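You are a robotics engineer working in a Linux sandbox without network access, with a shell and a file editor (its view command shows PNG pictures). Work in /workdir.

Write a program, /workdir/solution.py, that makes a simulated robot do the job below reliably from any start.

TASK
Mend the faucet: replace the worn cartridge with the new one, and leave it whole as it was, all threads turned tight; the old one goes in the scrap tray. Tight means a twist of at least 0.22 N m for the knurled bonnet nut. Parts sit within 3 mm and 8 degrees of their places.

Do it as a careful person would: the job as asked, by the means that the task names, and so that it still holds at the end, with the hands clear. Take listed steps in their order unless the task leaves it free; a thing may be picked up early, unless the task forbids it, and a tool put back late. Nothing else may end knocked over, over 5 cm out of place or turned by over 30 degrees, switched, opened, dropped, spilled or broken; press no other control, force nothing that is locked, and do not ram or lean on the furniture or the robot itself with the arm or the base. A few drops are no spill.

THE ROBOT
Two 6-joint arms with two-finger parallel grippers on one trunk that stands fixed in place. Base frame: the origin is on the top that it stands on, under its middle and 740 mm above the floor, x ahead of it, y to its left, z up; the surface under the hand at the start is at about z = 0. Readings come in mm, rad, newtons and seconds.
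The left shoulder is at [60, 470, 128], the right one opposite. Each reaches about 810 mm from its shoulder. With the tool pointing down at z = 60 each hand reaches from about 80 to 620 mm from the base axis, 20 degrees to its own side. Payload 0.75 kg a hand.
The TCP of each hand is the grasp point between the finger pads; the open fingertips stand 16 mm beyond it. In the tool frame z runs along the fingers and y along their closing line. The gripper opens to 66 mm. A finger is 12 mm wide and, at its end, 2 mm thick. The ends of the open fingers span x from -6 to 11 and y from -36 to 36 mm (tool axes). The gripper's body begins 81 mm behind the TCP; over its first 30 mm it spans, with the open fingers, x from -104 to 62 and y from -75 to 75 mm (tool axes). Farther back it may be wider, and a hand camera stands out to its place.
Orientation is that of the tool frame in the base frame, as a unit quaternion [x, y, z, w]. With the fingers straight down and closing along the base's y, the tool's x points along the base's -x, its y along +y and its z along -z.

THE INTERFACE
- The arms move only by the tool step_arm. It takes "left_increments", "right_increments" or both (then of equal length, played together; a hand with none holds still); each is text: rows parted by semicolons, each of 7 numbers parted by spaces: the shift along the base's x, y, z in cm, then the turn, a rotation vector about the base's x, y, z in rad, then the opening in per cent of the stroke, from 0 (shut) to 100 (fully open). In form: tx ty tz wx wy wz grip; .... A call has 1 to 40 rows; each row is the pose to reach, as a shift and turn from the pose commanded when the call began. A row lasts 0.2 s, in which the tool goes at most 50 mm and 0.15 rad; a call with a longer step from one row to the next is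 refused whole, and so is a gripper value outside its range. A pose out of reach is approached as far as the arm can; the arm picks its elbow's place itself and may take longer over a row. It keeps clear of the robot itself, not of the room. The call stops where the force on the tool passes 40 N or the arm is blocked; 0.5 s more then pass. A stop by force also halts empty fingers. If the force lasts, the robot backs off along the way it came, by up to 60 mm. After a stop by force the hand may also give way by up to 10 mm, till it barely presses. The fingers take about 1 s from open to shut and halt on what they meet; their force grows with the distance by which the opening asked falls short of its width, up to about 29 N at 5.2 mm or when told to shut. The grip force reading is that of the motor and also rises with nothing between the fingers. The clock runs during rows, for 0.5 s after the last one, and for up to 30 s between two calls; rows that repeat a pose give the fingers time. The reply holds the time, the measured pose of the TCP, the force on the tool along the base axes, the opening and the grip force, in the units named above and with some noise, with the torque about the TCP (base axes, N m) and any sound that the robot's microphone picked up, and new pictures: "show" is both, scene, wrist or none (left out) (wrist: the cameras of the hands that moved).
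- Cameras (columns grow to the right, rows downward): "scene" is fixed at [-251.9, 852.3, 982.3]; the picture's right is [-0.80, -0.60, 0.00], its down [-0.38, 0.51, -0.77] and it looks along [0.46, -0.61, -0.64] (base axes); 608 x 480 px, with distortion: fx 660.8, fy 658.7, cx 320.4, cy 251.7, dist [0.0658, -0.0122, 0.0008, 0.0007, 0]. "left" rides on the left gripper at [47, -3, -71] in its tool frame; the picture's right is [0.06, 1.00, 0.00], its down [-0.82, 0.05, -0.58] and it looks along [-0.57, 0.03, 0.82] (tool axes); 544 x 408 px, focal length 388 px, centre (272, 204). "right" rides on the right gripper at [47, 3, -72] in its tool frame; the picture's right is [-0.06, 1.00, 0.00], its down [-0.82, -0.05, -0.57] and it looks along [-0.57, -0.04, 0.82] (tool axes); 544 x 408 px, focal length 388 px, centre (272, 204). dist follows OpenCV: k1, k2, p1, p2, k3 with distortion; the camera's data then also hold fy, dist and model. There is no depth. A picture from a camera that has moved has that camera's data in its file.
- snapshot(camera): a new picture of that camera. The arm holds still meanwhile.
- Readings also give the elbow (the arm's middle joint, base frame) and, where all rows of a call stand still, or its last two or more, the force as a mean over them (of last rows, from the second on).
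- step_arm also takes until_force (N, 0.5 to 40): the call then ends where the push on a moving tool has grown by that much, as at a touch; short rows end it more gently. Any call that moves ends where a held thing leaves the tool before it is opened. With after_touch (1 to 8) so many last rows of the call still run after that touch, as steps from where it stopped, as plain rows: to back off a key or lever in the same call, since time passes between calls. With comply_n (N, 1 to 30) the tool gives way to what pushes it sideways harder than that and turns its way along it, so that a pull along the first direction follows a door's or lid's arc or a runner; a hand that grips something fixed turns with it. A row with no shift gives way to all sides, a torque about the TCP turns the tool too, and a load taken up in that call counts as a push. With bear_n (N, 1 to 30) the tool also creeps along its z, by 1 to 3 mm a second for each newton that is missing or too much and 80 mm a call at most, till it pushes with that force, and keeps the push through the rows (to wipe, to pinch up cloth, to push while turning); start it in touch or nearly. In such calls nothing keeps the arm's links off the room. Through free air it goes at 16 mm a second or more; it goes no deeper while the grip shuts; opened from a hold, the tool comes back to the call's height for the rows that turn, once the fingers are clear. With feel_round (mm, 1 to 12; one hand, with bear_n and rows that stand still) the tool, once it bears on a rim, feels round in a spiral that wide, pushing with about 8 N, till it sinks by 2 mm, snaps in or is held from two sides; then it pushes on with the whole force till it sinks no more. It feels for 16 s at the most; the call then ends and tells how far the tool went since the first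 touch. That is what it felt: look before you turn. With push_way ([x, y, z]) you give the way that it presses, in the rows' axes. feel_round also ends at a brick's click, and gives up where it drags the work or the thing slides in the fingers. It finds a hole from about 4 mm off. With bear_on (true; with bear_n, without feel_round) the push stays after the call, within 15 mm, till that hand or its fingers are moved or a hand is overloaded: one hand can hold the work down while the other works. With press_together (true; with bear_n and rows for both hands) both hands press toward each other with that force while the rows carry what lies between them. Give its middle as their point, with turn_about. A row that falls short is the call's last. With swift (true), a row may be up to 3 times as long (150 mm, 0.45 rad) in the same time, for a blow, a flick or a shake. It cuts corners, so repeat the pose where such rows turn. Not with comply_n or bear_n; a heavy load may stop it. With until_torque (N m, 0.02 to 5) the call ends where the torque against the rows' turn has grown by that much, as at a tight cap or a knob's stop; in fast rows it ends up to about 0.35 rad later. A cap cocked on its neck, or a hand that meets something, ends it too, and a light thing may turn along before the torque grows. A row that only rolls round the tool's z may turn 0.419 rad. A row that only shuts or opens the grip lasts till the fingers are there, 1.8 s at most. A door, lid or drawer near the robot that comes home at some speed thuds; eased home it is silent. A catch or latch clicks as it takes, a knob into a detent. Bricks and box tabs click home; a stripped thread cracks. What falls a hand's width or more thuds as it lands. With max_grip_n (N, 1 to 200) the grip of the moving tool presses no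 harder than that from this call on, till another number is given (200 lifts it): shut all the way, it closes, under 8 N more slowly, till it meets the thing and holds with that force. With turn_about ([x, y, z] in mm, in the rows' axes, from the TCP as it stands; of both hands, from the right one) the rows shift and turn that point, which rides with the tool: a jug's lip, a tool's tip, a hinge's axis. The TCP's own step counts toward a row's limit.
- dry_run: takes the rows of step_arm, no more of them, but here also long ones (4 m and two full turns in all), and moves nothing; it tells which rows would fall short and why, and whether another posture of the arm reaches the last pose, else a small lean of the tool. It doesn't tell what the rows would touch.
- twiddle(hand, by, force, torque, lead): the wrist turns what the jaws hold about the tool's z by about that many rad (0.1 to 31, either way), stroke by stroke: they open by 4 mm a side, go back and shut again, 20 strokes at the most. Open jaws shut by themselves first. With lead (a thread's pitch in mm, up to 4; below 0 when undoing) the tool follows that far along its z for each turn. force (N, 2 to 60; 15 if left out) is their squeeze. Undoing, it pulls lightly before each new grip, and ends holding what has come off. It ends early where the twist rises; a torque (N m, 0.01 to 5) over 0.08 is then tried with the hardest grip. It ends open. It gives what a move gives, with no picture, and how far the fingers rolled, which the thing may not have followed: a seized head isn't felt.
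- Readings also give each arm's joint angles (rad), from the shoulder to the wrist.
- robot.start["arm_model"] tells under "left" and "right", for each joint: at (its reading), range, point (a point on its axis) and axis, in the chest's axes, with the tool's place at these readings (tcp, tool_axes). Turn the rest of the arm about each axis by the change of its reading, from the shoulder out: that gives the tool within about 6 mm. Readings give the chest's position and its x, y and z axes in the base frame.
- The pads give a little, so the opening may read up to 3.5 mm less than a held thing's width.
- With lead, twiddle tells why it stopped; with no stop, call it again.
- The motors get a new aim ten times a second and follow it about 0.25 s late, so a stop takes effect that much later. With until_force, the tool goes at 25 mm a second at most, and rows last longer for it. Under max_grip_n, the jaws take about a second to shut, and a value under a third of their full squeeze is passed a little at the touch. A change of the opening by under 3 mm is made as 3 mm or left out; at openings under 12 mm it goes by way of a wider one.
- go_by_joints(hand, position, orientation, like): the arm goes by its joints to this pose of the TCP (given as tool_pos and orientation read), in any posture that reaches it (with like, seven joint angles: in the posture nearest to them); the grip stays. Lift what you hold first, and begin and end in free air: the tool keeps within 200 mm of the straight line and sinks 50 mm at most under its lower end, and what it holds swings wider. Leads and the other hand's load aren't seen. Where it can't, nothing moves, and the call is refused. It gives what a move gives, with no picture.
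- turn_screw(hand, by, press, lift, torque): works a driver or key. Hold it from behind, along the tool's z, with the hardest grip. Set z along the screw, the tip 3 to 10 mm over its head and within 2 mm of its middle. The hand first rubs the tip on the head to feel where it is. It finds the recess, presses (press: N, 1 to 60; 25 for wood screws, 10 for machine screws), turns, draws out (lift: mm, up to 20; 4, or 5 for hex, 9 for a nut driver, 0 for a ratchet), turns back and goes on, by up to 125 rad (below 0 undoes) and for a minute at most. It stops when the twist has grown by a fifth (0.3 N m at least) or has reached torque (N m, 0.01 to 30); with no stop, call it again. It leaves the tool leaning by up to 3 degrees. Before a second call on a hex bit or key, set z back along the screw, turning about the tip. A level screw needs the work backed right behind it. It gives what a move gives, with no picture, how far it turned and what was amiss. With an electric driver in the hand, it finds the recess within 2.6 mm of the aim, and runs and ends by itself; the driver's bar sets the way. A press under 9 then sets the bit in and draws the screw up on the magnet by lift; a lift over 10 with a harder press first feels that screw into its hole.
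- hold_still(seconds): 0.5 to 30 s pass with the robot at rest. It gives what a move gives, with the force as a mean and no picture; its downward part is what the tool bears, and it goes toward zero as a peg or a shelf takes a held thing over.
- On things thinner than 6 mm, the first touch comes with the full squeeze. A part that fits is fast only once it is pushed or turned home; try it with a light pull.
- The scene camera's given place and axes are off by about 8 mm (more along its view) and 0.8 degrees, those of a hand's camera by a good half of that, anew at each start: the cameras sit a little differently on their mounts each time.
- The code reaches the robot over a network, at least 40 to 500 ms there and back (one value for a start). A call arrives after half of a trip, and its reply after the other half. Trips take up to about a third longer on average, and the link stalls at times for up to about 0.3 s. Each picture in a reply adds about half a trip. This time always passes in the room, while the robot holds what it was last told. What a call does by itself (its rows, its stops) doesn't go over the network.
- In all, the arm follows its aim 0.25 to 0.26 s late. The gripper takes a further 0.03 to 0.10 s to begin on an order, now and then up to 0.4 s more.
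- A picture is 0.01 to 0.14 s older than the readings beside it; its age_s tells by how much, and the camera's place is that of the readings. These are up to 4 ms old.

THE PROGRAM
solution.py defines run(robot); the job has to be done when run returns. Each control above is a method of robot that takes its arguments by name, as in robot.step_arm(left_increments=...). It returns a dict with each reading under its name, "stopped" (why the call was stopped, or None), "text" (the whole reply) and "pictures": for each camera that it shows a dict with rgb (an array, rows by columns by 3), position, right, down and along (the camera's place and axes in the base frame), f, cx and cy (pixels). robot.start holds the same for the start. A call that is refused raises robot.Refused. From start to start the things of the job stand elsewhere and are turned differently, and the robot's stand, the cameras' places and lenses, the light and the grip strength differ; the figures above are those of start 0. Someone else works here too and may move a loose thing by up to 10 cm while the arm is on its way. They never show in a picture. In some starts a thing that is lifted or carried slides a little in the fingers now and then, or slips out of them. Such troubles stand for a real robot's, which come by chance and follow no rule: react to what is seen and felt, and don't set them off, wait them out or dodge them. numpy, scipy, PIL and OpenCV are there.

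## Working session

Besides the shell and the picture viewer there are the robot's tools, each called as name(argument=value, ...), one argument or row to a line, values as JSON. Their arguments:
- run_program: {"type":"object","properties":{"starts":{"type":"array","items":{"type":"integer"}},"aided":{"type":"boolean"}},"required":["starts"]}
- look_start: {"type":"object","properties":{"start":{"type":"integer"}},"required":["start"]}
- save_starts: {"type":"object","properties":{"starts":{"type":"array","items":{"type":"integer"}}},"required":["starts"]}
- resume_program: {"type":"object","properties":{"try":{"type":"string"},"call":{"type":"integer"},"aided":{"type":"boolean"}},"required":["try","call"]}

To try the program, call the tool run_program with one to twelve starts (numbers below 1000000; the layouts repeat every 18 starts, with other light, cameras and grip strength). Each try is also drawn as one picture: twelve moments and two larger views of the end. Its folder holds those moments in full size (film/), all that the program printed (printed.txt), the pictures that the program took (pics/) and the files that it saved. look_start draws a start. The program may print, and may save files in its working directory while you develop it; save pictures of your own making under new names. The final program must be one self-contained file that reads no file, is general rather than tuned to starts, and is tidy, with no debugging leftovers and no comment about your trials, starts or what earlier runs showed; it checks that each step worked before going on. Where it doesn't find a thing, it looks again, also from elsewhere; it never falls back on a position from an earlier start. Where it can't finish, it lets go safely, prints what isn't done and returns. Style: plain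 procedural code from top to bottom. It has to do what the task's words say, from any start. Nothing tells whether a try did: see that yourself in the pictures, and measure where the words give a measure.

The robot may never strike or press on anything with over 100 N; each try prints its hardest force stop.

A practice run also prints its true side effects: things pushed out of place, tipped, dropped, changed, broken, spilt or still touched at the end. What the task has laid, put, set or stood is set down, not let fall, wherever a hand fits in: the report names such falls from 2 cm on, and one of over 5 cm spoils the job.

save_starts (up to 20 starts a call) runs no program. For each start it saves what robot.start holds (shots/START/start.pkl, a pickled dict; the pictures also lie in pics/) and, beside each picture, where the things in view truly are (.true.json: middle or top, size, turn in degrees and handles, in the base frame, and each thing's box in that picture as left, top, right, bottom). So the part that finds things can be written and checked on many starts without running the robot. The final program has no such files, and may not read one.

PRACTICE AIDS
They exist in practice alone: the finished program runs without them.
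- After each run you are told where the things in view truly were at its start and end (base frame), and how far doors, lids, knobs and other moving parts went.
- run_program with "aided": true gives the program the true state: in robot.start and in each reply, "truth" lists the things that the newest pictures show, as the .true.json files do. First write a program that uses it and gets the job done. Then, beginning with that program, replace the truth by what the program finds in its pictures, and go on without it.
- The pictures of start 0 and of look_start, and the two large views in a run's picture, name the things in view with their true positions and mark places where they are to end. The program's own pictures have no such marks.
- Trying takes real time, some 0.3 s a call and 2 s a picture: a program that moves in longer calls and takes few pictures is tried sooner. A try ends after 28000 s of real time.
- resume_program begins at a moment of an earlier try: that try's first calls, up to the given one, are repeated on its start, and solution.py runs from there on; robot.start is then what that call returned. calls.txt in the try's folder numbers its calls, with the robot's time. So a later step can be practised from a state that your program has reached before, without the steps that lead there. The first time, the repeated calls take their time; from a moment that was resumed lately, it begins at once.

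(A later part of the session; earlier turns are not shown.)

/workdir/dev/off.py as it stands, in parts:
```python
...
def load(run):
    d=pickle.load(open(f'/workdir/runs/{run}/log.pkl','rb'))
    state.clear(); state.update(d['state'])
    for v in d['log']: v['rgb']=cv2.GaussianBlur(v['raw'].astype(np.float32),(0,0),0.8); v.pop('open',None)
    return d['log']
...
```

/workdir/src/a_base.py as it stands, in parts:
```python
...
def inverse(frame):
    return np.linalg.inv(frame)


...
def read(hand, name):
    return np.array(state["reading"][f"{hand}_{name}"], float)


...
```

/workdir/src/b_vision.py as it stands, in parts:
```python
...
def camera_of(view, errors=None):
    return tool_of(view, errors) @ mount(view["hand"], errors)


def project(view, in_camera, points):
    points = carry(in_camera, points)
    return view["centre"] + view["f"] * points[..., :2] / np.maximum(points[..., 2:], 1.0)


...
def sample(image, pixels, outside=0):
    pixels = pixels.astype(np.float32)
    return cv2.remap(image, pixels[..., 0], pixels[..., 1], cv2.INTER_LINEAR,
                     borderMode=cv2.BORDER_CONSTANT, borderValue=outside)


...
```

resume_program(
  try="026_start4",
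  call=45,
)

```text
start 4: the program ran to its end; ended at 138 s after 12 calls; force stops 0; side effects: none; picture: runs/027_start4/film.png
truly, at the start (base frame, mm): faucet middle [277.0, 62.0, 59.0], turned -56.0 degrees; new cartridge middle [330.0, 356.0, 37.0], turned -140.0 degrees; chrome dome cap middle [306.0, 81.0, 121.0], turned -56.0 degrees; chrome lever handle middle [274.0, 60.0, 150.0], turned -56.0 degrees; white parts tray middle [311.0, 322.0, 8.0], turned -114.0 degrees; faucet leaflet middle [593.0, 187.0, 133.0], turned -98.0 degrees; scrap tray middle [332.0, -322.0, 15.0], turned -101.0 degrees
truly, at the end (base frame, mm): faucet middle [277.0, 62.0, 59.0], turned -56.0 degrees; new cartridge middle [330.0, 356.0, 37.0], turned -140.0 degrees; chrome dome cap middle [306.0, 81.0, 121.0], turned -56.0 degrees; chrome lever handle middle [274.0, 60.0, 150.0], turned -56.0 degrees; scrap tray top [332.0, -322.0, 4.0], turned -101.0 degrees; scrap tray middle [332.0, -322.0, 15.0], turned -101.0 degrees; white parts tray middle [311.0, 322.0, 8.0], turned -114.0 degrees; orange crew t-shirt middle [557.0, -418.0, 44.0], its own corners (two of the hem, then the upper outer ends) [[463.0, -425.0, 3.0], [567.0, -399.0, 2.0], [476.0, -546.0, 12.0], [488.0, -358.0, 1.0]], the middle of its top edge [667.0, -449.0, 5.0], 12% lying open; faucet leaflet middle [593.0, 187.0, 133.0], turned -98.0 degrees
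```

```bash
cd /workdir; cat > dev/t22.py <<'E'
exec(open('/workdir/dev/off.py').read())
L=load('027_start4'); T=pickle.load(open('/workdir/runs/027_start4/T.pkl','rb'))
ims=[]
for k,(v,t) in enumerate(zip(L,T)):
    a=np.arange(-140,140,0.7); z=np.arange(-270,40,0.7)
    A,Z=np.meshgrid(a,z)
    P=np.dstack([A,0*A,Z]) if k==0 else np.dstack([0*A,A,Z])
    px=project(v,inverse(camera_of(v))@t,P)
    im=sample((255*(v['raw']/255.)**0.55).astype(np.uint8),px)
    for u in range(-120,121,20):
        for w in range(-260,21,20):
            cv2.circle(im,(int((u+140)/0.7),int((w+270)/0.7)),2 if u%100==0 or w%100==0 else 1,(255,0,255) if u and w else (255,255,0),-1)
    ims.append(im)
cv2.imwrite('/workdir/pics/v.png',np.hstack(ims)[:,:,::-1])
E
python3 dev/t22.py
```

```text
(no output)
```

View /workdir/pics/v.png

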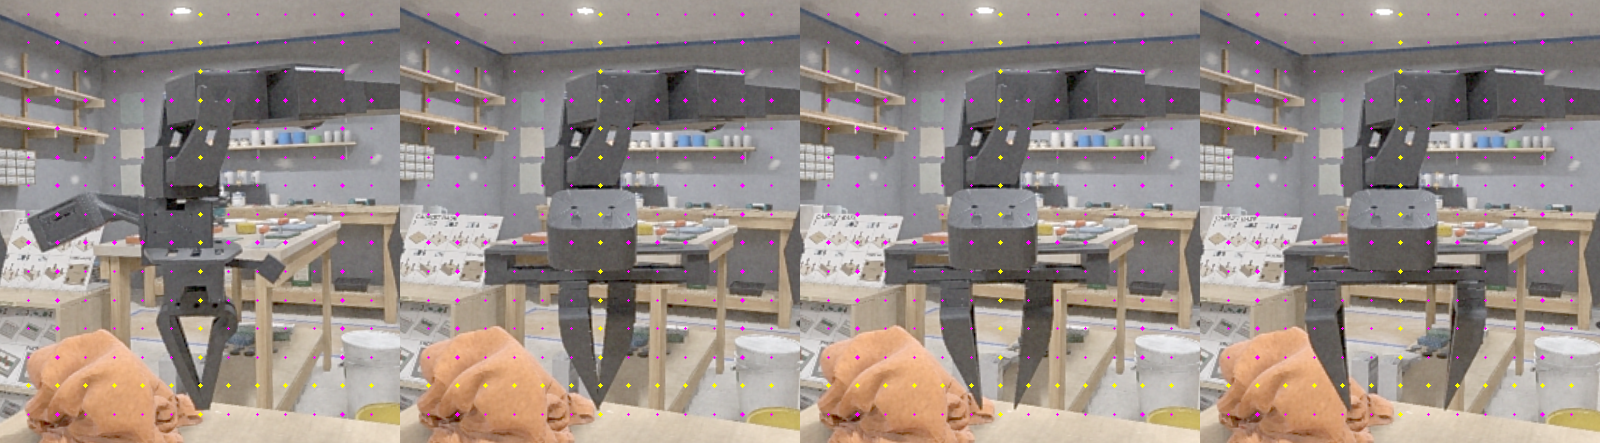

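```bash
cd /workdir; wc -l src/*.py; cat src/a_base.py src/c_parts.py
```

```text
  344 src/a_base.py
  270 src/b_vision.py
  136 src/c_parts.py
  129 src/d_calib.py
  164 src/e_find.py
  216 src/f_handle.py
  204 src/g_job.py
 1463 total
"""Replace the worn cartridge of a single-lever faucet.

Both hands first calibrate themselves on the faucet with their own cameras. The nearer hand
takes off lever, dome cap and bonnet nut and stands them on the bench. The right hand sets the
worn cartridge in the scrap tray and the left hand fits the new one. The nearer hand then
screws the nut tight and presses cap and lever home.

Lengths are in mm, angles in degrees (joints in rad), poses are 4 x 4 matrices. A part's frame
has its origin in the middle of its underside, z up, and -y toward spout, key or lever arm.
"""
import cv2
import numpy as np
from scipy.ndimage import gaussian_filter1d
from scipy.optimize import least_squares
from scipy.spatial.transform import Rotation

HANDS = ("left", "right")
SIDE = {"left": 1, "right": -1}
FULL_OPENING = 66.0
FINGERTIP = 16.0        # the fingertips lie this far beyond the TCP
WRIST = 200.0           # the wrist lies this far behind it
REACH = 586.0           # how far the wrist may be from the shoulder with the elbow still bent
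PAD_MIDDLE = 2.0        # and the middle of the pads this far along the tool's x

# The arm's errors: six joint offsets and the wrist's sag (degrees), a height offset (mm),
# then the shift (mm) and turn (degrees) of the camera on its mount.
ERROR_SPREAD = np.array([0.7, 0.7, 1.5, 3, 3, 3, 0.5, 4, 5, 5, 6, 0.5, 0.5, 0.5])

state = {}


class Trouble(Exception):
    """A step that cannot be done."""


class Setback(Trouble):
    """A step that went amiss and is worth another try."""


# ---------------------------------------------------------------- poses

def pose(position=(0, 0, 0), turn=(0, 0, 0)):
    """A pose from a position and a rotation vector."""
    result = np.eye(4)
    result[:3, :3] = cv2.Rodrigues(np.radians(np.array(turn, float)))[0]
    result[:3, 3] = position
    return result


def inverse(frame):
    return np.linalg.inv(frame)


def carry(frame, points):
    return np.asarray(points, float) @ frame[:3, :3].T + frame[:3, 3]


def turn_of(frame):
    return Rotation.from_matrix(frame[:3, :3]).as_rotvec(degrees=True)


def wrap(angle):
    return (angle + 180) % 360 - 180


def heading(frame):
    """How far a frame's y axis is turned from the base's y, seen from above."""
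    return np.degrees(np.arctan2(-frame[0, 1], frame[1, 1]))


def slant(frame):
    """The angle between a frame's z axis and the plumb line."""
    return np.degrees(np.arccos(min(1.0, abs(frame[2, 2]))))


def lean_of(tool):
    """The level rotation vector that takes a tool from straight down to where it points."""
    axis = np.cross((0, 0, -1), tool[:3, 2])
    return axis * np.degrees(np.arccos(np.clip(-tool[2, 2], -1, 1))) / max(np.linalg.norm(axis), 1e-9)


def standing(x, y, z=0.0, yaw=0.0):
    return pose((x, y, z), (0, 0, yaw))


def raised(frame, height):
    return pose((0, 0, height)) @ frame


def pointing(position, yaw, tilt=0.0):
    """A tool pose with level closing line, the fingers tilted from straight down toward yaw."""
    return pose(position, (0, 0, yaw)) @ pose(turn=(0, 180 - tilt, 0))


# ---------------------------------------------------------------- the arms

def note(reply):
    state["reading"] = reply
    return reply


def read(hand, name):
    return np.array(state["reading"][f"{hand}_{name}"], float)


def read_joints(hand):
    return read(hand, "joint angles")[state[hand]["moving"]]


def read_tool(hand):
    tool = pose(read(hand, "tool_pos"))
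    tool[:3, :3] = Rotation.from_quat(read(hand, "orientation")).as_matrix()
    return tool


def set_up(robot):
    state.clear()
    state["robot"] = robot
    note(robot.start)
    chest = np.array(robot.start["chest position"], float)
    for hand in HANDS:
        model = robot.start["arm_model"][hand]
        lengths = np.linalg.norm(model["axis"], axis=1)
        moving = lengths > 0.5
        tool = pose(chest + model["tcp"])
        tool[:3, :3] = Rotation.from_matrix(np.transpose(model["tool_axes"])).as_matrix()
        state[hand] = {
            "moving": moving,
            "at": np.array(model["at"])[moving],
            "range": np.array(model["range"])[moving],
            "points": np.array(model["point"])[moving] + chest,
            "axes": np.array(model["axis"])[moving] / lengths[moving, None],
            "tool": tool,
            "errors": np.zeros(len(ERROR_SPREAD)),
            "opening": FULL_OPENING,
            "holding": None,
            "strain": np.zeros(6),
            "parked": False,
        }
        state[hand]["mount"] = inverse(read_tool(hand)) @ given_camera(robot.start["pictures"][hand])


def forward(hand, joints):
    """The tool's pose at these joint angles, and a point and direction of each joint's axis."""
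    arm = state[hand]
    rotation, shift = np.eye(3), np.zeros(3)
    points, axes = np.empty((6, 3)), np.empty((6, 3))
    for k, angle in enumerate(joints - arm["at"]):
        points[k] = rotation @ arm["points"][k] + shift
        axes[k] = rotation @ arm["axes"][k]
        rotation = rotation @ cv2.Rodrigues(arm["axes"][k] * angle)[0]
        shift = points[k] - rotation @ arm["points"][k]
    moved = np.eye(4)
    moved[:3, :3], moved[:3, 3] = rotation, shift
    return moved @ arm["tool"], points, axes


def joint_offsets(tool, axes, errors):
    """True joint angles less those read; the wrist also gives way to the hand's weight."""
    offsets = errors[:6].copy()
    offsets[3:5] += errors[6] * (axes[3:5] @ (-tool[1, 2], tool[0, 2], 0))
    return np.radians(offsets)


def corrected(hand, tool, joints, errors):
    """Where a tool truly is that is read at this pose."""
    nominal, _, axes = forward(hand, joints)
    true = forward(hand, joints + joint_offsets(nominal, axes, errors))[0]
    return raised(true @ inverse(nominal) @ tool, errors[7])


def tool_now(hand):
    return corrected(hand, read_tool(hand), read_joints(hand), state[hand]["errors"])


def solve_joints(hand, goal, joints):
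    """The joint readings near the given ones that bring the true tool to goal, and the miss."""
    errors = state[hand]["errors"]
    goal = raised(goal, -errors[7])
    for _ in range(25):
        nominal, _, axes = forward(hand, joints)
        tool, points, axes = forward(hand, joints + joint_offsets(nominal, axes, errors))
        turn = cv2.Rodrigues(goal[:3, :3] @ tool[:3, :3].T)[0].ravel()
        miss = np.r_[goal[:3, 3] - tool[:3, 3], 200 * turn]
        if np.abs(miss).max() < 0.02:
            break
        jacobian = np.vstack([np.cross(axes, tool[:3, 3] - points).T, 200 * axes.T])
        step = np.linalg.solve(jacobian.T @ jacobian + 9 * np.eye(6), jacobian.T @ miss)
        joints = joints + step * min(1.0, 0.3 / np.abs(step).max())
        joints[2] = max(joints[2], 0.25)
    return joints, np.linalg.norm(miss)


def leeway(hand, joints):
    """How far (rad) a posture is from the joints' ends, a stretched elbow and a straight wrist."""
    low, high = state[hand]["range"].T
    return min((joints - low).min(), (high - joints).min(), joints[2] - 0.38, joints[4] - 0.2)


def plan_line(hand, joints, start, goal, pace=35.0):
    """Postures along the straight line from start to goal, and the least leeway on it."""
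    leans = [lean_of(frame) for frame in (start, goal)]
    yaws = [heading(pose(turn=-lean) @ frame) for lean, frame in zip(leans, (start, goal))]
    lean = leans[1] - leans[0]
    way = goal[:3, 3] - start[:3, 3]
    shortest = wrap(yaws[1] - yaws[0])
    plans = []
    for swing in (shortest, shortest - np.copysign(360, shortest)):
        count = int(max(np.linalg.norm(way) / pace, np.hypot(swing, np.linalg.norm(lean)) / 7)) + 1
        postures, least = [joints], np.inf
        for part in np.arange(1, count + 1) / count:
            point = pose(start[:3, 3] + way * part, leans[0] + lean * part)
            point = point @ pointing((0, 0, 0), yaws[0] + swing * part)
            posture, miss = solve_joints(hand, point, postures[-1])
            postures.append(posture)
            least = min(least, leeway(hand, posture) - miss / 10)
        plans.append((postures[1:], least))
        low, high = state[hand]["range"][5]
        if low < postures[-1][5] < high:
            return plans[-1]
    return max(plans, key=lambda plan: plan[1])


def route_leeway(hand, goals):
    """The least leeway on the way from where the hand is through these poses."""
    joints, start, least = read_joints(hand), tool_now(hand), np.inf
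    for goal in goals:
        postures, room = plan_line(hand, joints, start, goal, pace=80)
        joints, start, least = postures[-1], goal, min(least, room)
        if least < -0.3:
            break
    return least


def step(hand, rows, **options):
    """Play rows of shift (mm) and turn (degrees) with the hand's present opening."""
    grip = 100 * state[hand]["opening"] / FULL_OPENING
    lines = [np.r_[np.array(row[:3]) / 10, np.radians(row[3:]), grip] for row in rows]
    text = "; ".join(" ".join(f"{value:.4f}" for value in line) for line in lines)
    state[hand]["parked"] = False
    return note(state["robot"].step_arm(**{f"{hand}_increments": text}, **options))


def glide(hand, row, rest=0):
    """Shift and turn by one row's worth, in as many rows as that takes."""
    count = int(max(np.linalg.norm(row[:3]) / 20, np.linalg.norm(row[3:]) / 5)) + 1
    return step(hand, [row * min((k + 1) / count, 1) for k in range(count + rest)])


def check_hold(hand):
    part = state[hand]["holding"]
    if part and read(hand, "grip_width") < part["width"] - 6:
        raise Setback(f"the {part['name']} slipped out of the {hand} hand")


def move(hand, goal, pace=35.0, rest=1):
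    """Move the true tool straight to goal, at most pace mm a row."""
    start = tool_now(hand)
    first = solve_joints(hand, start, read_joints(hand))[0]
    postures = [first] + plan_line(hand, first, start, goal, pace)[0]
    frames = [forward(hand, first)[0]]
    for before, after in zip(postures, postures[1:]):
        end = forward(hand, after)[0]
        count = int(max(np.linalg.norm((end - frames[-1])[:3, 3]) / 44,
                        np.linalg.norm(turn_of(end @ inverse(frames[-1]))) / 7.5)) + 1
        frames += [forward(hand, before + (after - before) * (k + 1) / count)[0] for k in range(count)]
    for begin in range(0, len(frames) - 1, 22):
        origin = frames[begin]
        rows = [np.r_[frame[:3, 3] - origin[:3, 3], turn_of(frame @ inverse(origin))]
                for frame in frames[begin + 1:begin + 23]]
        if begin + 23 >= len(frames):
            rows += rows[-1:] * rest
        stopped = step(hand, rows)["stopped"]
        check_hold(hand)
        if stopped:
            raise Setback(f"the {hand} hand was stopped on its way ({stopped})")


def roll(hand, angle, rise=0.0, pace=8.0, **options):
    """Turn the last joint alone, anticlockwise seen from above, and lift the hand meanwhile."""
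    count = int(abs(angle) / pace) + 1
    whole = np.r_[0, 0, rise, -read_tool(hand)[:3, 2] * angle]
    return step(hand, [whole * (k + 1) / count for k in range(count)], **options)


def gap_to(hand, goal):
    """The shift and the turn from the true tool to goal."""
    tool = tool_now(hand)
    return goal[:3, 3] - tool[:3, 3], turn_of(goal @ inverse(tool))


def nudge(hand, goal, point=(0, 0, 0), gain=0.8):
    """Swing the wrist, which hardly sticks, so that a point in the hand comes over its place."""
    tool = tool_now(hand)
    wrist, here = carry(tool, (0, 0, -WRIST)), carry(tool, point)
    miss = (carry(goal, point) - here) * (gain, gain, 0)
    swing = np.degrees(np.cross((0, 0, 1), miss) / (here - wrist)[2])
    turn = swing + tool[:3, 2] * ((gain * gap_to(hand, goal)[1] - swing) @ tool[:3, 2])
    glide(hand, np.r_[np.cross(np.radians(turn), tool[:3, 3] - wrist), turn])


def settle(hand, goal, within=0.7, point=(0, 0, 0), tries=10):
    """Work off what the joints' friction leaves of the way to goal; returns the sideways miss."""
    for attempt in range(tries + 1):
        shift, turn = gap_to(hand, goal)
        miss = np.linalg.norm((carry(goal, point) - carry(tool_now(hand), point))[:2])
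        rough = np.linalg.norm(shift[:2] + np.cross(np.radians(turn), goal[:3, 2] * -WRIST)[:2]) > 4 or abs(shift[2]) > 2
        if attempt == tries or miss < within and not rough and abs(turn[2]) < 1.5:
            return miss
        if rough and attempt < tries - 3:
            glide(hand, np.r_[shift, turn] * 0.8)
        else:
            nudge(hand, goal, point)


def set_grip(hand, opening):
    state[hand]["opening"] = opening
    step(hand, [np.zeros(6)] * 3)


def shoulder(hand):
    return state[hand]["points"][1]


def bearing(hand, point):
    """The direction and distance from a hand's shoulder to a point, seen from above."""
    x, y = np.array(point[:2]) - shoulder(hand)[:2]
    return np.degrees(np.arctan2(y, x)), np.hypot(x, y)


def stretch(hand, tool):
    return np.linalg.norm(carry(tool, (0, 0, -WRIST)) - shoulder(hand))


def within_reach(hand, tool, reach=REACH):
    """The pose with the fingers leant outward as far as the arm needs to get there."""
    outward = np.radians(bearing(hand, tool[:2, 3])[0])
    for lean in range(60):
        leant = pose(tool[:3, 3], (lean * np.sin(outward), -lean * np.cos(outward), 0)) @ pose(-tool[:3, 3]) @ tool
        if stretch(hand, leant) <= reach:
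            break
    return leant


# ---------------------------------------------------------------- the parts' shapes
# A shape gives, for an eye in the part's frame, the outline and the dots (point, radius, colour).

SLAB = np.array([(-90, 50), (-90, -100), (90, -100), (90, 50)], float)
SLAB_TOP = 36.0
COLLAR_TOP = 117.0
NECK, STEM = (11.3, 36.0, 51.55), (6.2, 51.5, 66.0)        # radius, bottom and top on a cartridge
LEVER_DOTS = np.array([(-4, -5.3, 26.2), (4, -5.3, 26.2)])


def sight_angles(eye, radius):
    """The direction of the eye from the axis, and half the arc of a cylinder that faces it."""
    return (np.degrees(np.arctan2(eye[1], eye[0])),
            np.degrees(np.arccos(min(1.0, radius / np.hypot(eye[0], eye[1])))))


def far_arc(eye, radius, height, contrast, count):
    facing, half = sight_angles(eye, radius)
    return arc(radius, height, contrast, facing + 180, 360 - 2 * half, count)


def near_arc(eye, radius, height, contrast, count):
    facing, half = sight_angles(eye, radius)
    return arc(radius, height, contrast, facing, 2 * half, int(count * half / 90))


def flanks(eye, radius, bottom, top, contrast, count):
    facing, half = np.radians(sight_angles(eye, radius))
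    rising, falling = [(radius * np.cos(a), radius * np.sin(a)) for a in (facing + half, facing - half)]
    count *= half > 0.3
    return np.vstack([segment((*rising, bottom), (*rising, top), contrast, count),
                      segment((*falling, top), (*falling, bottom), contrast, count)])


def lever_shape(eye):
    arm = [segment((x, -24, 25.5), (x, -60, 25.5), ANY, 8) for x in (-10.5, 10.5)]
    dots = [(point, 2.4, colour) for point, colour in zip(LEVER_DOTS, (redness, blueness))]
    return np.vstack([arc(18.75, 26, ANY)] + arm), dots


def cap_shape(eye):
    return np.vstack([arc(12.9, 28, ANY), far_arc(eye, 21.9, 24.9, ANY, 24), near_arc(eye, 25.3, 0, ANY, 20)]), []


def nut_shape(eye):
    return np.vstack([arc(22.5, 16, ANY), arc(12.35, 16, ANY, count=32), near_arc(eye, 22.7, 0.2, ANY, 20)]), []


def stem_shape(eye):
    """The top of a cartridge, which shows whatever is fitted round it."""
    corners = np.array([(-1, -1), (1, -1), (1, 1), (-1, 1)])
    edges = [unhidden(arc(11.5, NECK[2], ANY, count=36), eye, [STEM])]
    for a, b in zip(corners, np.roll(corners, -1, 0)):
        a, b = 0.9 * a + 0.1 * b, 0.9 * b + 0.1 * a
        facing = (a + b) @ eye[:2] > 40
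        for size, height in [(4.16, STEM[2]), (4.45, 52)] if facing else [(4.45, STEM[2])]:
            edges.append(segment((*a * size, height), (*b * size, height), ANY, 6))
    sides = [np.linalg.det([eye[:2], corner]) for corner in corners]
    for corner in corners[[np.argmin(sides), np.argmax(sides)]] * 4.34:
        edges.append(segment((*corner, STEM[1]), (*corner, STEM[2]), ANY, 5))
    return np.vstack(edges), []


def cartridge_shape(eye, contrast=ANY):
    body = [unhidden(far_arc(eye, 17.5, 35.4, contrast, 24), eye, [NECK, STEM]),
            near_arc(eye, 17.5, 35.4, ANY, 16), near_arc(eye, 17.5, 0.9, contrast, 24),
            flanks(eye, 17.4, 3, 33, contrast, 8)]
    dot = unhidden(np.array([(-14.3, 0, 36.2)]), eye, [(12.5, 36, NECK[2])])
    return np.vstack(body + [stem_shape(eye)[0]]), [(point, 1.8, redness) for point in dot]


def blue_cartridge_shape(eye):
    return cartridge_shape(eye, COOLER)


# What is known of each loose part: the circles on it that it is found by (radius, height), the
# turns that it is tried in, its height, the jaws' opening on it and the height at which they hold
# it. Then come heights of its underside: in its seat (for the nut, where its thread begins), well
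# entered, at the seat's mouth, and passing over the faucet.
LEVER = dict(name="lever", shape=lever_shape, rings=[(18.75, 26)], yaws=range(0, 360, 15),
             height=26, width=41.5, hold=11, seat=137, entered=142, mouth=151, clear=162)
CAP = dict(name="dome cap", shape=cap_shape, rings=[(12.9, 28), (12.9, 28), (22.5, 24)], yaws=[0],
           height=28, width=50.2, hold=11, seat=107, entered=112, mouth=125, clear=162)
NUT = dict(name="bonnet nut", shape=nut_shape, rings=[(22.5, 16), (12.35, 16)], yaws=[0],
           height=16, width=44.9, hold=10.5, seat=113.5, entered=119, mouth=126, clear=162)
WORN = dict(name="worn cartridge", shape=cartridge_shape, rings=[(11.5, 51.5), (17.5, 35.5)], yaws=range(0, 360, 18),
            height=66, width=21.6, hold=46, seat=85, entered=110, mouth=117, clear=130)
NEW = dict(WORN, name="new cartridge", shape=blue_cartridge_shape)
PARTS = (LEVER, CAP, NUT, WORN, NEW)
THREAD_PITCH, THREAD_TURNS = 1.5, 3.0
SCRAP_TRAY, TRAY_FLOOR = (130, 160), 4.0


def slab_outline(eye, top):
    """The slab's edges that stand clear against the bench, beside a faucet that is top high."""
    edges = [segment((*a, SLAB_TOP), (*b, SLAB_TOP), COOLER, 30)
             for a, b in zip(SLAB, np.roll(SLAB, -1, 0))
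             if np.linalg.det([b - a, eye[:2] - a]) > -2 * np.linalg.norm(b - a)]
    outline = unhidden(np.vstack(edges), eye, [(29, SLAB_TOP, top)])
    points, keep = outline[:, :3], np.ones(len(outline), bool)
    for height in [62, 80, 98] + [156] * (top > 156):
        passing = points + (eye - points) * (height - SLAB_TOP) / (eye[2] - SLAB_TOP)
        keep &= (np.abs(passing[:, 0]) > 19) | (passing[:, 1] > 0) | (passing[:, 1] < -124)
    return outline[keep]


def on_slab(eye, shape, seat, top):
    lift = np.array([0, 0, seat])
    outline, dots = shape(eye - lift)
    return (np.vstack([slab_outline(eye, top), outline + np.r_[lift, lift, 0]]),
            [(point + lift, radius, colour) for point, radius, colour in dots])


def whole_faucet(eye):
    return on_slab(eye, lever_shape, LEVER["seat"], 163)


def faucet_with_stem(eye):
    return on_slab(eye, stem_shape, NEW["seat"], 151)


def empty_faucet(eye):
    rim = unhidden(far_arc(eye, 25.35, 107.4, ANY, 24), eye, [(21, 107, COLLAR_TOP)])
    return np.vstack([slab_outline(eye, COLLAR_TOP), rim, far_arc(eye, 20.05, COLLAR_TOP, WARMER, 32),
                      near_arc(eye, 17.5, COLLAR_TOP, COOLER, 28)]), []


WHOLE = dict(name="faucet", shape=whole_faucet, rings=[(18.75, 163)], yaws=range(-40, 41, 8), height=163)
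OPENED = dict(WHOLE, shape=faucet_with_stem, rings=[(11.5, 136.5)], height=151)
EMPTY = dict(WHOLE, shape=empty_faucet, rings=[(20, COLLAR_TOP), (17.5, COLLAR_TOP)], height=COLLAR_TOP)


def fingers(width):
    return lambda eye: (finger_outline(width), [])
```

```bash
cd /workdir; cat src/b_vision.py
```

```text
# ---------------------------------------------------------------- pictures

ANY, WARMER, COOLER, DARKER = range(4)      # how the inside of an outline differs from the outside


def given_camera(picture):
    camera = pose(picture["position"])
    axes = np.column_stack([picture["right"], picture["down"], picture["along"]])
    camera[:3, :3] = Rotation.from_matrix(axes).as_matrix()
    return camera


def look(hand):
    """A picture of the resting hand's camera, with the readings that go with it."""
    picture = step(hand, [np.zeros(6)] * 2, show="wrist")["pictures"][hand]
    return {
        "hand": hand,
        "rgb": cv2.GaussianBlur(picture["rgb"].astype(np.float32), (0, 0), 0.8),
        "f": picture["f"],
        "centre": np.array([picture["cx"], picture["cy"]]),
        "tool": read_tool(hand),
        "joints": read_joints(hand),
        "width": float(read(hand, "grip_width")),
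        "given": given_camera(picture),
    }


def mount(hand, errors=None):
    """The camera's pose in the tool's frame."""
    errors = state[hand]["errors"] if errors is None else errors
    return state[hand]["mount"] @ pose(errors[8:11], errors[11:14])


def tool_of(view, errors=None):
    errors = state[view["hand"]]["errors"] if errors is None else errors
    return corrected(view["hand"], view["tool"], view["joints"], errors)


def camera_of(view, errors=None):
    return tool_of(view, errors) @ mount(view["hand"], errors)


def project(view, in_camera, points):
    points = carry(in_camera, points)
    return view["centre"] + view["f"] * points[..., :2] / np.maximum(points[..., 2:], 1.0)


def on_level(view, pixels, height):
    """Where the lines of sight through these pixels meet a level plane."""
    camera = camera_of(view)
    flat = (np.atleast_2d(pixels) - view["centre"]) / view["f"]
    rays = np.c_[flat, np.ones(len(flat))] @ camera[:3, :3].T
    return camera[:3, 3] + rays * (height - camera[2, 3]) / np.minimum(rays[:, 2:], -0.02)


def sample(image, pixels, outside=0):
    pixels = pixels.astype(np.float32)
    return cv2.remap(image, pixels[..., 0], pixels[..., 1], cv2.INTER_LINEAR,
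                     borderMode=cv2.BORDER_CONSTANT, borderValue=outside)


def warmth(rgb):
    return np.log((rgb[..., 0] + 8) / (rgb[..., 2] + 8))


def redness(rgb):
    red, green, blue = np.moveaxis(rgb, -1, 0)
    return np.minimum(red - 2 * green + blue, red - blue) / (red + 25)


def blueness(rgb):
    red, green, blue = np.moveaxis(rgb, -1, 0)
    return (blue - (red + green) / 2) / (blue + 25)


def patches(score, level, smallest=5):
    """The patches where score passes level: rows of column, row and area."""
    count, _, stats, middles = cv2.connectedComponentsWithStats((score > level).astype(np.uint8))
    found = np.c_[middles, stats[:, cv2.CC_STAT_AREA]][1:count]
    return found[found[:, 2] >= smallest]


def find_dot(view, colour, pixel, radius, reach):
    """The middle of a dot of this colour and about this radius (pixels) near a pixel, or None."""
    span = int(reach + 2 * radius + 4)
    grid = np.stack(np.meshgrid(*[np.arange(-span, span + 1)] * 2), -1) + np.round(pixel)
    score = colour(sample(view["rgb"], grid))
    smooth = cv2.blur(score, (int(radius) // 2 * 2 + 1,) * 2)
    smooth[np.linalg.norm(grid - pixel, axis=-1) > reach + radius] = -1
    peak = np.unravel_index(smooth.argmax(), smooth.shape)
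    if smooth[peak] < 0.12:
        return None
    ground = max(np.median(score[np.linalg.norm(grid - grid[peak], axis=-1) < 2.2 * radius + 2]), 0)
    labels = cv2.connectedComponents((score > (smooth[peak] + ground) / 2).astype(np.uint8))[1]
    dot = labels == labels[peak]
    if labels[peak] == 0 or not 0.3 < dot.sum() / (np.pi * radius ** 2) < 1.7:
        return None
    return grid[dot].mean(0)


# ---------------------------------------------------------------- outlines
# An outline is an array with a row for each sample: a point, a second point a little farther
# along the edge (so that the inside lies to the left as the camera sees it) and the contrast.

def segment(start, end, contrast, count):
    start, end = np.array(start, float), np.array(end, float)
    points = start + (end - start) * ((np.arange(count) + 1) / (count + 1))[:, None]
    return np.c_[points, points + (end - start) / 100, np.full(count, contrast)]


def arc(radius, height, contrast, middle=0.0, span=360.0, count=48):
    angles = np.radians(middle + span * ((np.arange(count) + 0.5) / count - 0.5))
    ends = [np.c_[radius * np.cos(a), radius * np.sin(a), np.full(count, height)]
            for a in (angles, angles + 0.01)]
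    return np.c_[ends[0], ends[1], np.full(count, contrast)]


def unhidden(outline, eye, posts):
    """The samples that no post (radius, bottom, top) on the part's axis hides from the eye."""
    points = outline[:, :3]
    rays = eye - points
    keep = np.ones(len(points), bool)
    for radius, bottom, top in posts:
        first, last = [np.clip((z - points[:, 2]) / rays[:, 2], 0, 1) for z in (bottom, top)]
        nearest = -(points[:, :2] * rays[:, :2]).sum(1) / (rays[:, :2] ** 2).sum(1)
        passing = points[:, :2] + rays[:, :2] * np.clip(nearest, first, last)[:, None]
        keep &= (np.linalg.norm(passing, axis=1) > radius) | (last <= first)
    return outline[keep]


def finger_outline(width):
    pieces = []
    for side in (-1, 1):
        y = side * width / 2
        corners = [(-10.7, y, -30), (-2.6, y, FINGERTIP), (7.5, y, FINGERTIP),
                   (7.5, y + side * 1.1, FINGERTIP), (12, y + side * 19.3, -15)][::-side]
        counts = [24, 6, 0, 20][::-side]
        pieces += [segment(a, b, DARKER, n) for a, b, n in zip(corners, corners[1:], counts) if n]
    return np.vstack(pieces)


def open_area(view):
    """Which pixels are free of the fingers and the picture's rim."""
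    if "open" not in view:
        area = np.zeros(view["rgb"].shape[:2], np.uint8)
        area[3:-3, 3:-3] = 1
        in_camera = inverse(mount(view["hand"]))
        for side in (-1, 1):
            y = side * view["width"] / 2
            corners = [(-15, y, -55), (-2.6, y, FINGERTIP), (7.5, y, FINGERTIP),
                       (15, y + side * 32, -36), (15, y + side * 60, -36), (0, y + side * 60, -60)]
            hull = cv2.convexHull(project(view, in_camera, corners).astype(np.int32))
            cv2.fillConvexPoly(area, hull, 0)
            cv2.polylines(area, [hull], True, 0, 7)
        view["open"] = area
    return view["open"]


def find_edges(view, in_camera, outline, reach):
    """Search across each sample of an outline for its edge: model points, pixels and normals."""
    pixels = project(view, in_camera, outline[:, :3])
    along = project(view, in_camera, outline[:, 3:6]) - pixels
    normals = np.c_[-along[:, 1], along[:, 0]] / (np.linalg.norm(along, axis=1)[:, None] + 1e-9)
    offsets = np.arange(-reach - 4, reach + 4.1, 0.5)
    lines = pixels[:, None] + normals[:, None] * offsets[:, None]
    colours = sample(view["rgb"], lines)
    slope = np.linalg.norm(gaussian_filter1d(colours, 1.5, axis=1, order=1), axis=2)
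    inner, outer = np.roll(colours, 6, 1), np.roll(colours, -6, 1)
    warmer = warmth(inner) - warmth(outer)
    darker = np.log((outer.sum(2) + 30) / (inner.sum(2) + 30))
    contrast = outline[:, 6:7].astype(int)
    fitting = np.choose(contrast, [np.ones_like(warmer), warmer / 0.5, -warmer / 0.3, darker])
    usable = (sample(open_area(view), lines) > 0) | (contrast == DARKER)
    usable &= (np.abs(offsets) <= reach) & (fitting > 0.4) & (colours.min(2) + colours.max(2) > 0)
    usable &= (slope >= np.roll(slope, 1, 1)) & (slope > np.roll(slope, -1, 1)) & (slope > 1.0)
    nearness = 1 - 0.5 * (offsets / reach) ** 2
    score = np.where(usable, np.sqrt(slope) * np.minimum(fitting, 1) * nearness, 0)
    found = score.max(1) > 0
    rows, best = np.flatnonzero(found), score.argmax(1)[found]
    before, at, after = slope[rows, best - 1], slope[rows, best], slope[rows, best + 1]
    exact = offsets[best] + 0.25 * (before - after) / (before - 2 * at + after)
    return outline[found, :3], pixels[found] + normals[found] * exact[:, None], normals[found]


def find_dots(view, in_camera, dots, reach):
    """Those dots of a shape that show: their points on the shape and their pixels."""
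    found = []
    for point, radius, colour in dots:
        size = view["f"] * radius / np.linalg.norm(carry(in_camera, point))
        pixel = find_dot(view, colour, project(view, in_camera, point), size, reach)
        if pixel is not None:
            found.append((point, pixel))
    return found


def measure(view, in_camera, shape, reach):
    """Find a shape's edges and dots: their points on the shape, their pixels and normals."""
    outline, dots = shape(inverse(in_camera)[:3, 3])
    found = [find_edges(view, in_camera, outline, reach)]
    for point, pixel in find_dots(view, in_camera, dots, reach):
        found.append((np.tile(point, (8, 1)), np.tile(pixel, (8, 1)), np.tile(np.eye(2), (4, 1))))
    return [np.vstack(column) for column in zip(*found)]


def misfit(view, in_camera, measured):
    points, pixels, normals = measured
    return ((project(view, in_camera, points) - pixels) * normals).sum(1)


def fit(sights, frames, values, spread, reaches):
    """Adjust values till the shapes lie on their edges.

    sights are pairs of view and shape, frames(values) gives each shape's pose in its camera,
    spread is how far each value is expected to be from 0, reaches are the search widths of the
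    rounds. Returns the values and, for each sight, how many samples agree with them.
    """
    def residuals(trial, measured, scale):
        pixels = np.concatenate([misfit(view, frame, found) for (view, _), frame, found
                                 in zip(sights, frames(trial), measured)]) / scale
        return np.r_[0.7 * np.sign(pixels) * np.sqrt(np.log1p(pixels ** 2)), trial / spread]

    for reach in reaches:
        measured = [measure(view, frame, shape, reach) for (view, shape), frame in zip(sights, frames(values))]
        values = least_squares(residuals, values, args=(measured, max(0.7, reach / 5)),
                               x_scale=spread, max_nfev=12, ftol=1e-4).x
    agreeing = [int((np.abs(misfit(view, frame, found)) < 1.2).sum())
                for (view, _), frame, found in zip(sights, frames(values), measured)]
    return values, agreeing


def in_sight(view, in_camera, shape):
    """How many of a shape's samples lie in the open part of the picture."""
    outline, dots = shape(inverse(in_camera)[:3, 3])
    points = np.vstack([outline[:, :3]] + [[point] * 8 for point, _, _ in dots])
    return int(sample(open_area(view), project(view, in_camera, points)[None]).sum())


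def fit_part(view, shape, guess, pivot, spread, reaches=(12, 6, 3)):
    """A part's pose from one picture, and what share of it agrees; spread is in pivot's frame."""
    def placed(values):
        return pivot @ pose(values[:3], values[3:]) @ inverse(pivot) @ guess

    from_base = inverse(camera_of(view))
    values, agreeing = fit([(view, shape)], lambda values: [from_base @ placed(values)],
                           np.zeros(6), np.array(spread, float), reaches)
    return placed(values), agreeing[0] / max(in_sight(view, from_base @ placed(values), shape), 50)


def ring_places(view, rings, middle, span=130, count=4):
    """Where near middle an upright part with these level circles on it seems to stand."""
    steps = np.arange(-span - 26, span + 27)
    ground = np.stack(np.meshgrid(steps, steps, [0]), -1)[:, :, 0] + middle
    shades = np.log(view["rgb"] + 25)
    score = 0
    for radius, height in rings:
        pixels = project(view, inverse(camera_of(view)), ground + (0, 0, height))
        plan, seen = sample(shades, pixels), sample(open_area(view), pixels)
        slopes = [cv2.Sobel(plan, cv2.CV_32F, *order) * seen[..., None] for order in ((1, 0), (0, 1))]
        for angle in np.arange(24) * np.pi / 12:
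            across = np.abs(slopes[0] * np.cos(angle) + slopes[1] * np.sin(angle)).max(2)
            along = np.abs(slopes[1] * np.cos(angle) - slopes[0] * np.sin(angle)).max(2)
            x, y = 26 + round(radius * np.cos(angle)), 26 + round(radius * np.sin(angle))
            edge = (across - along) / (across + along + 0.2)
            score = score + edge[y:y + 2 * span + 1, x:x + 2 * span + 1]
    score = cv2.GaussianBlur(score.astype(np.float32), (0, 0), 0.8)
    peaks = np.argwhere(score == cv2.dilate(score, np.ones((15, 15))))
    peaks = peaks[np.argsort(-score[tuple(peaks.T)])[:count]]
    return [ground[row + 26, column + 26] for row, column in peaks]
```

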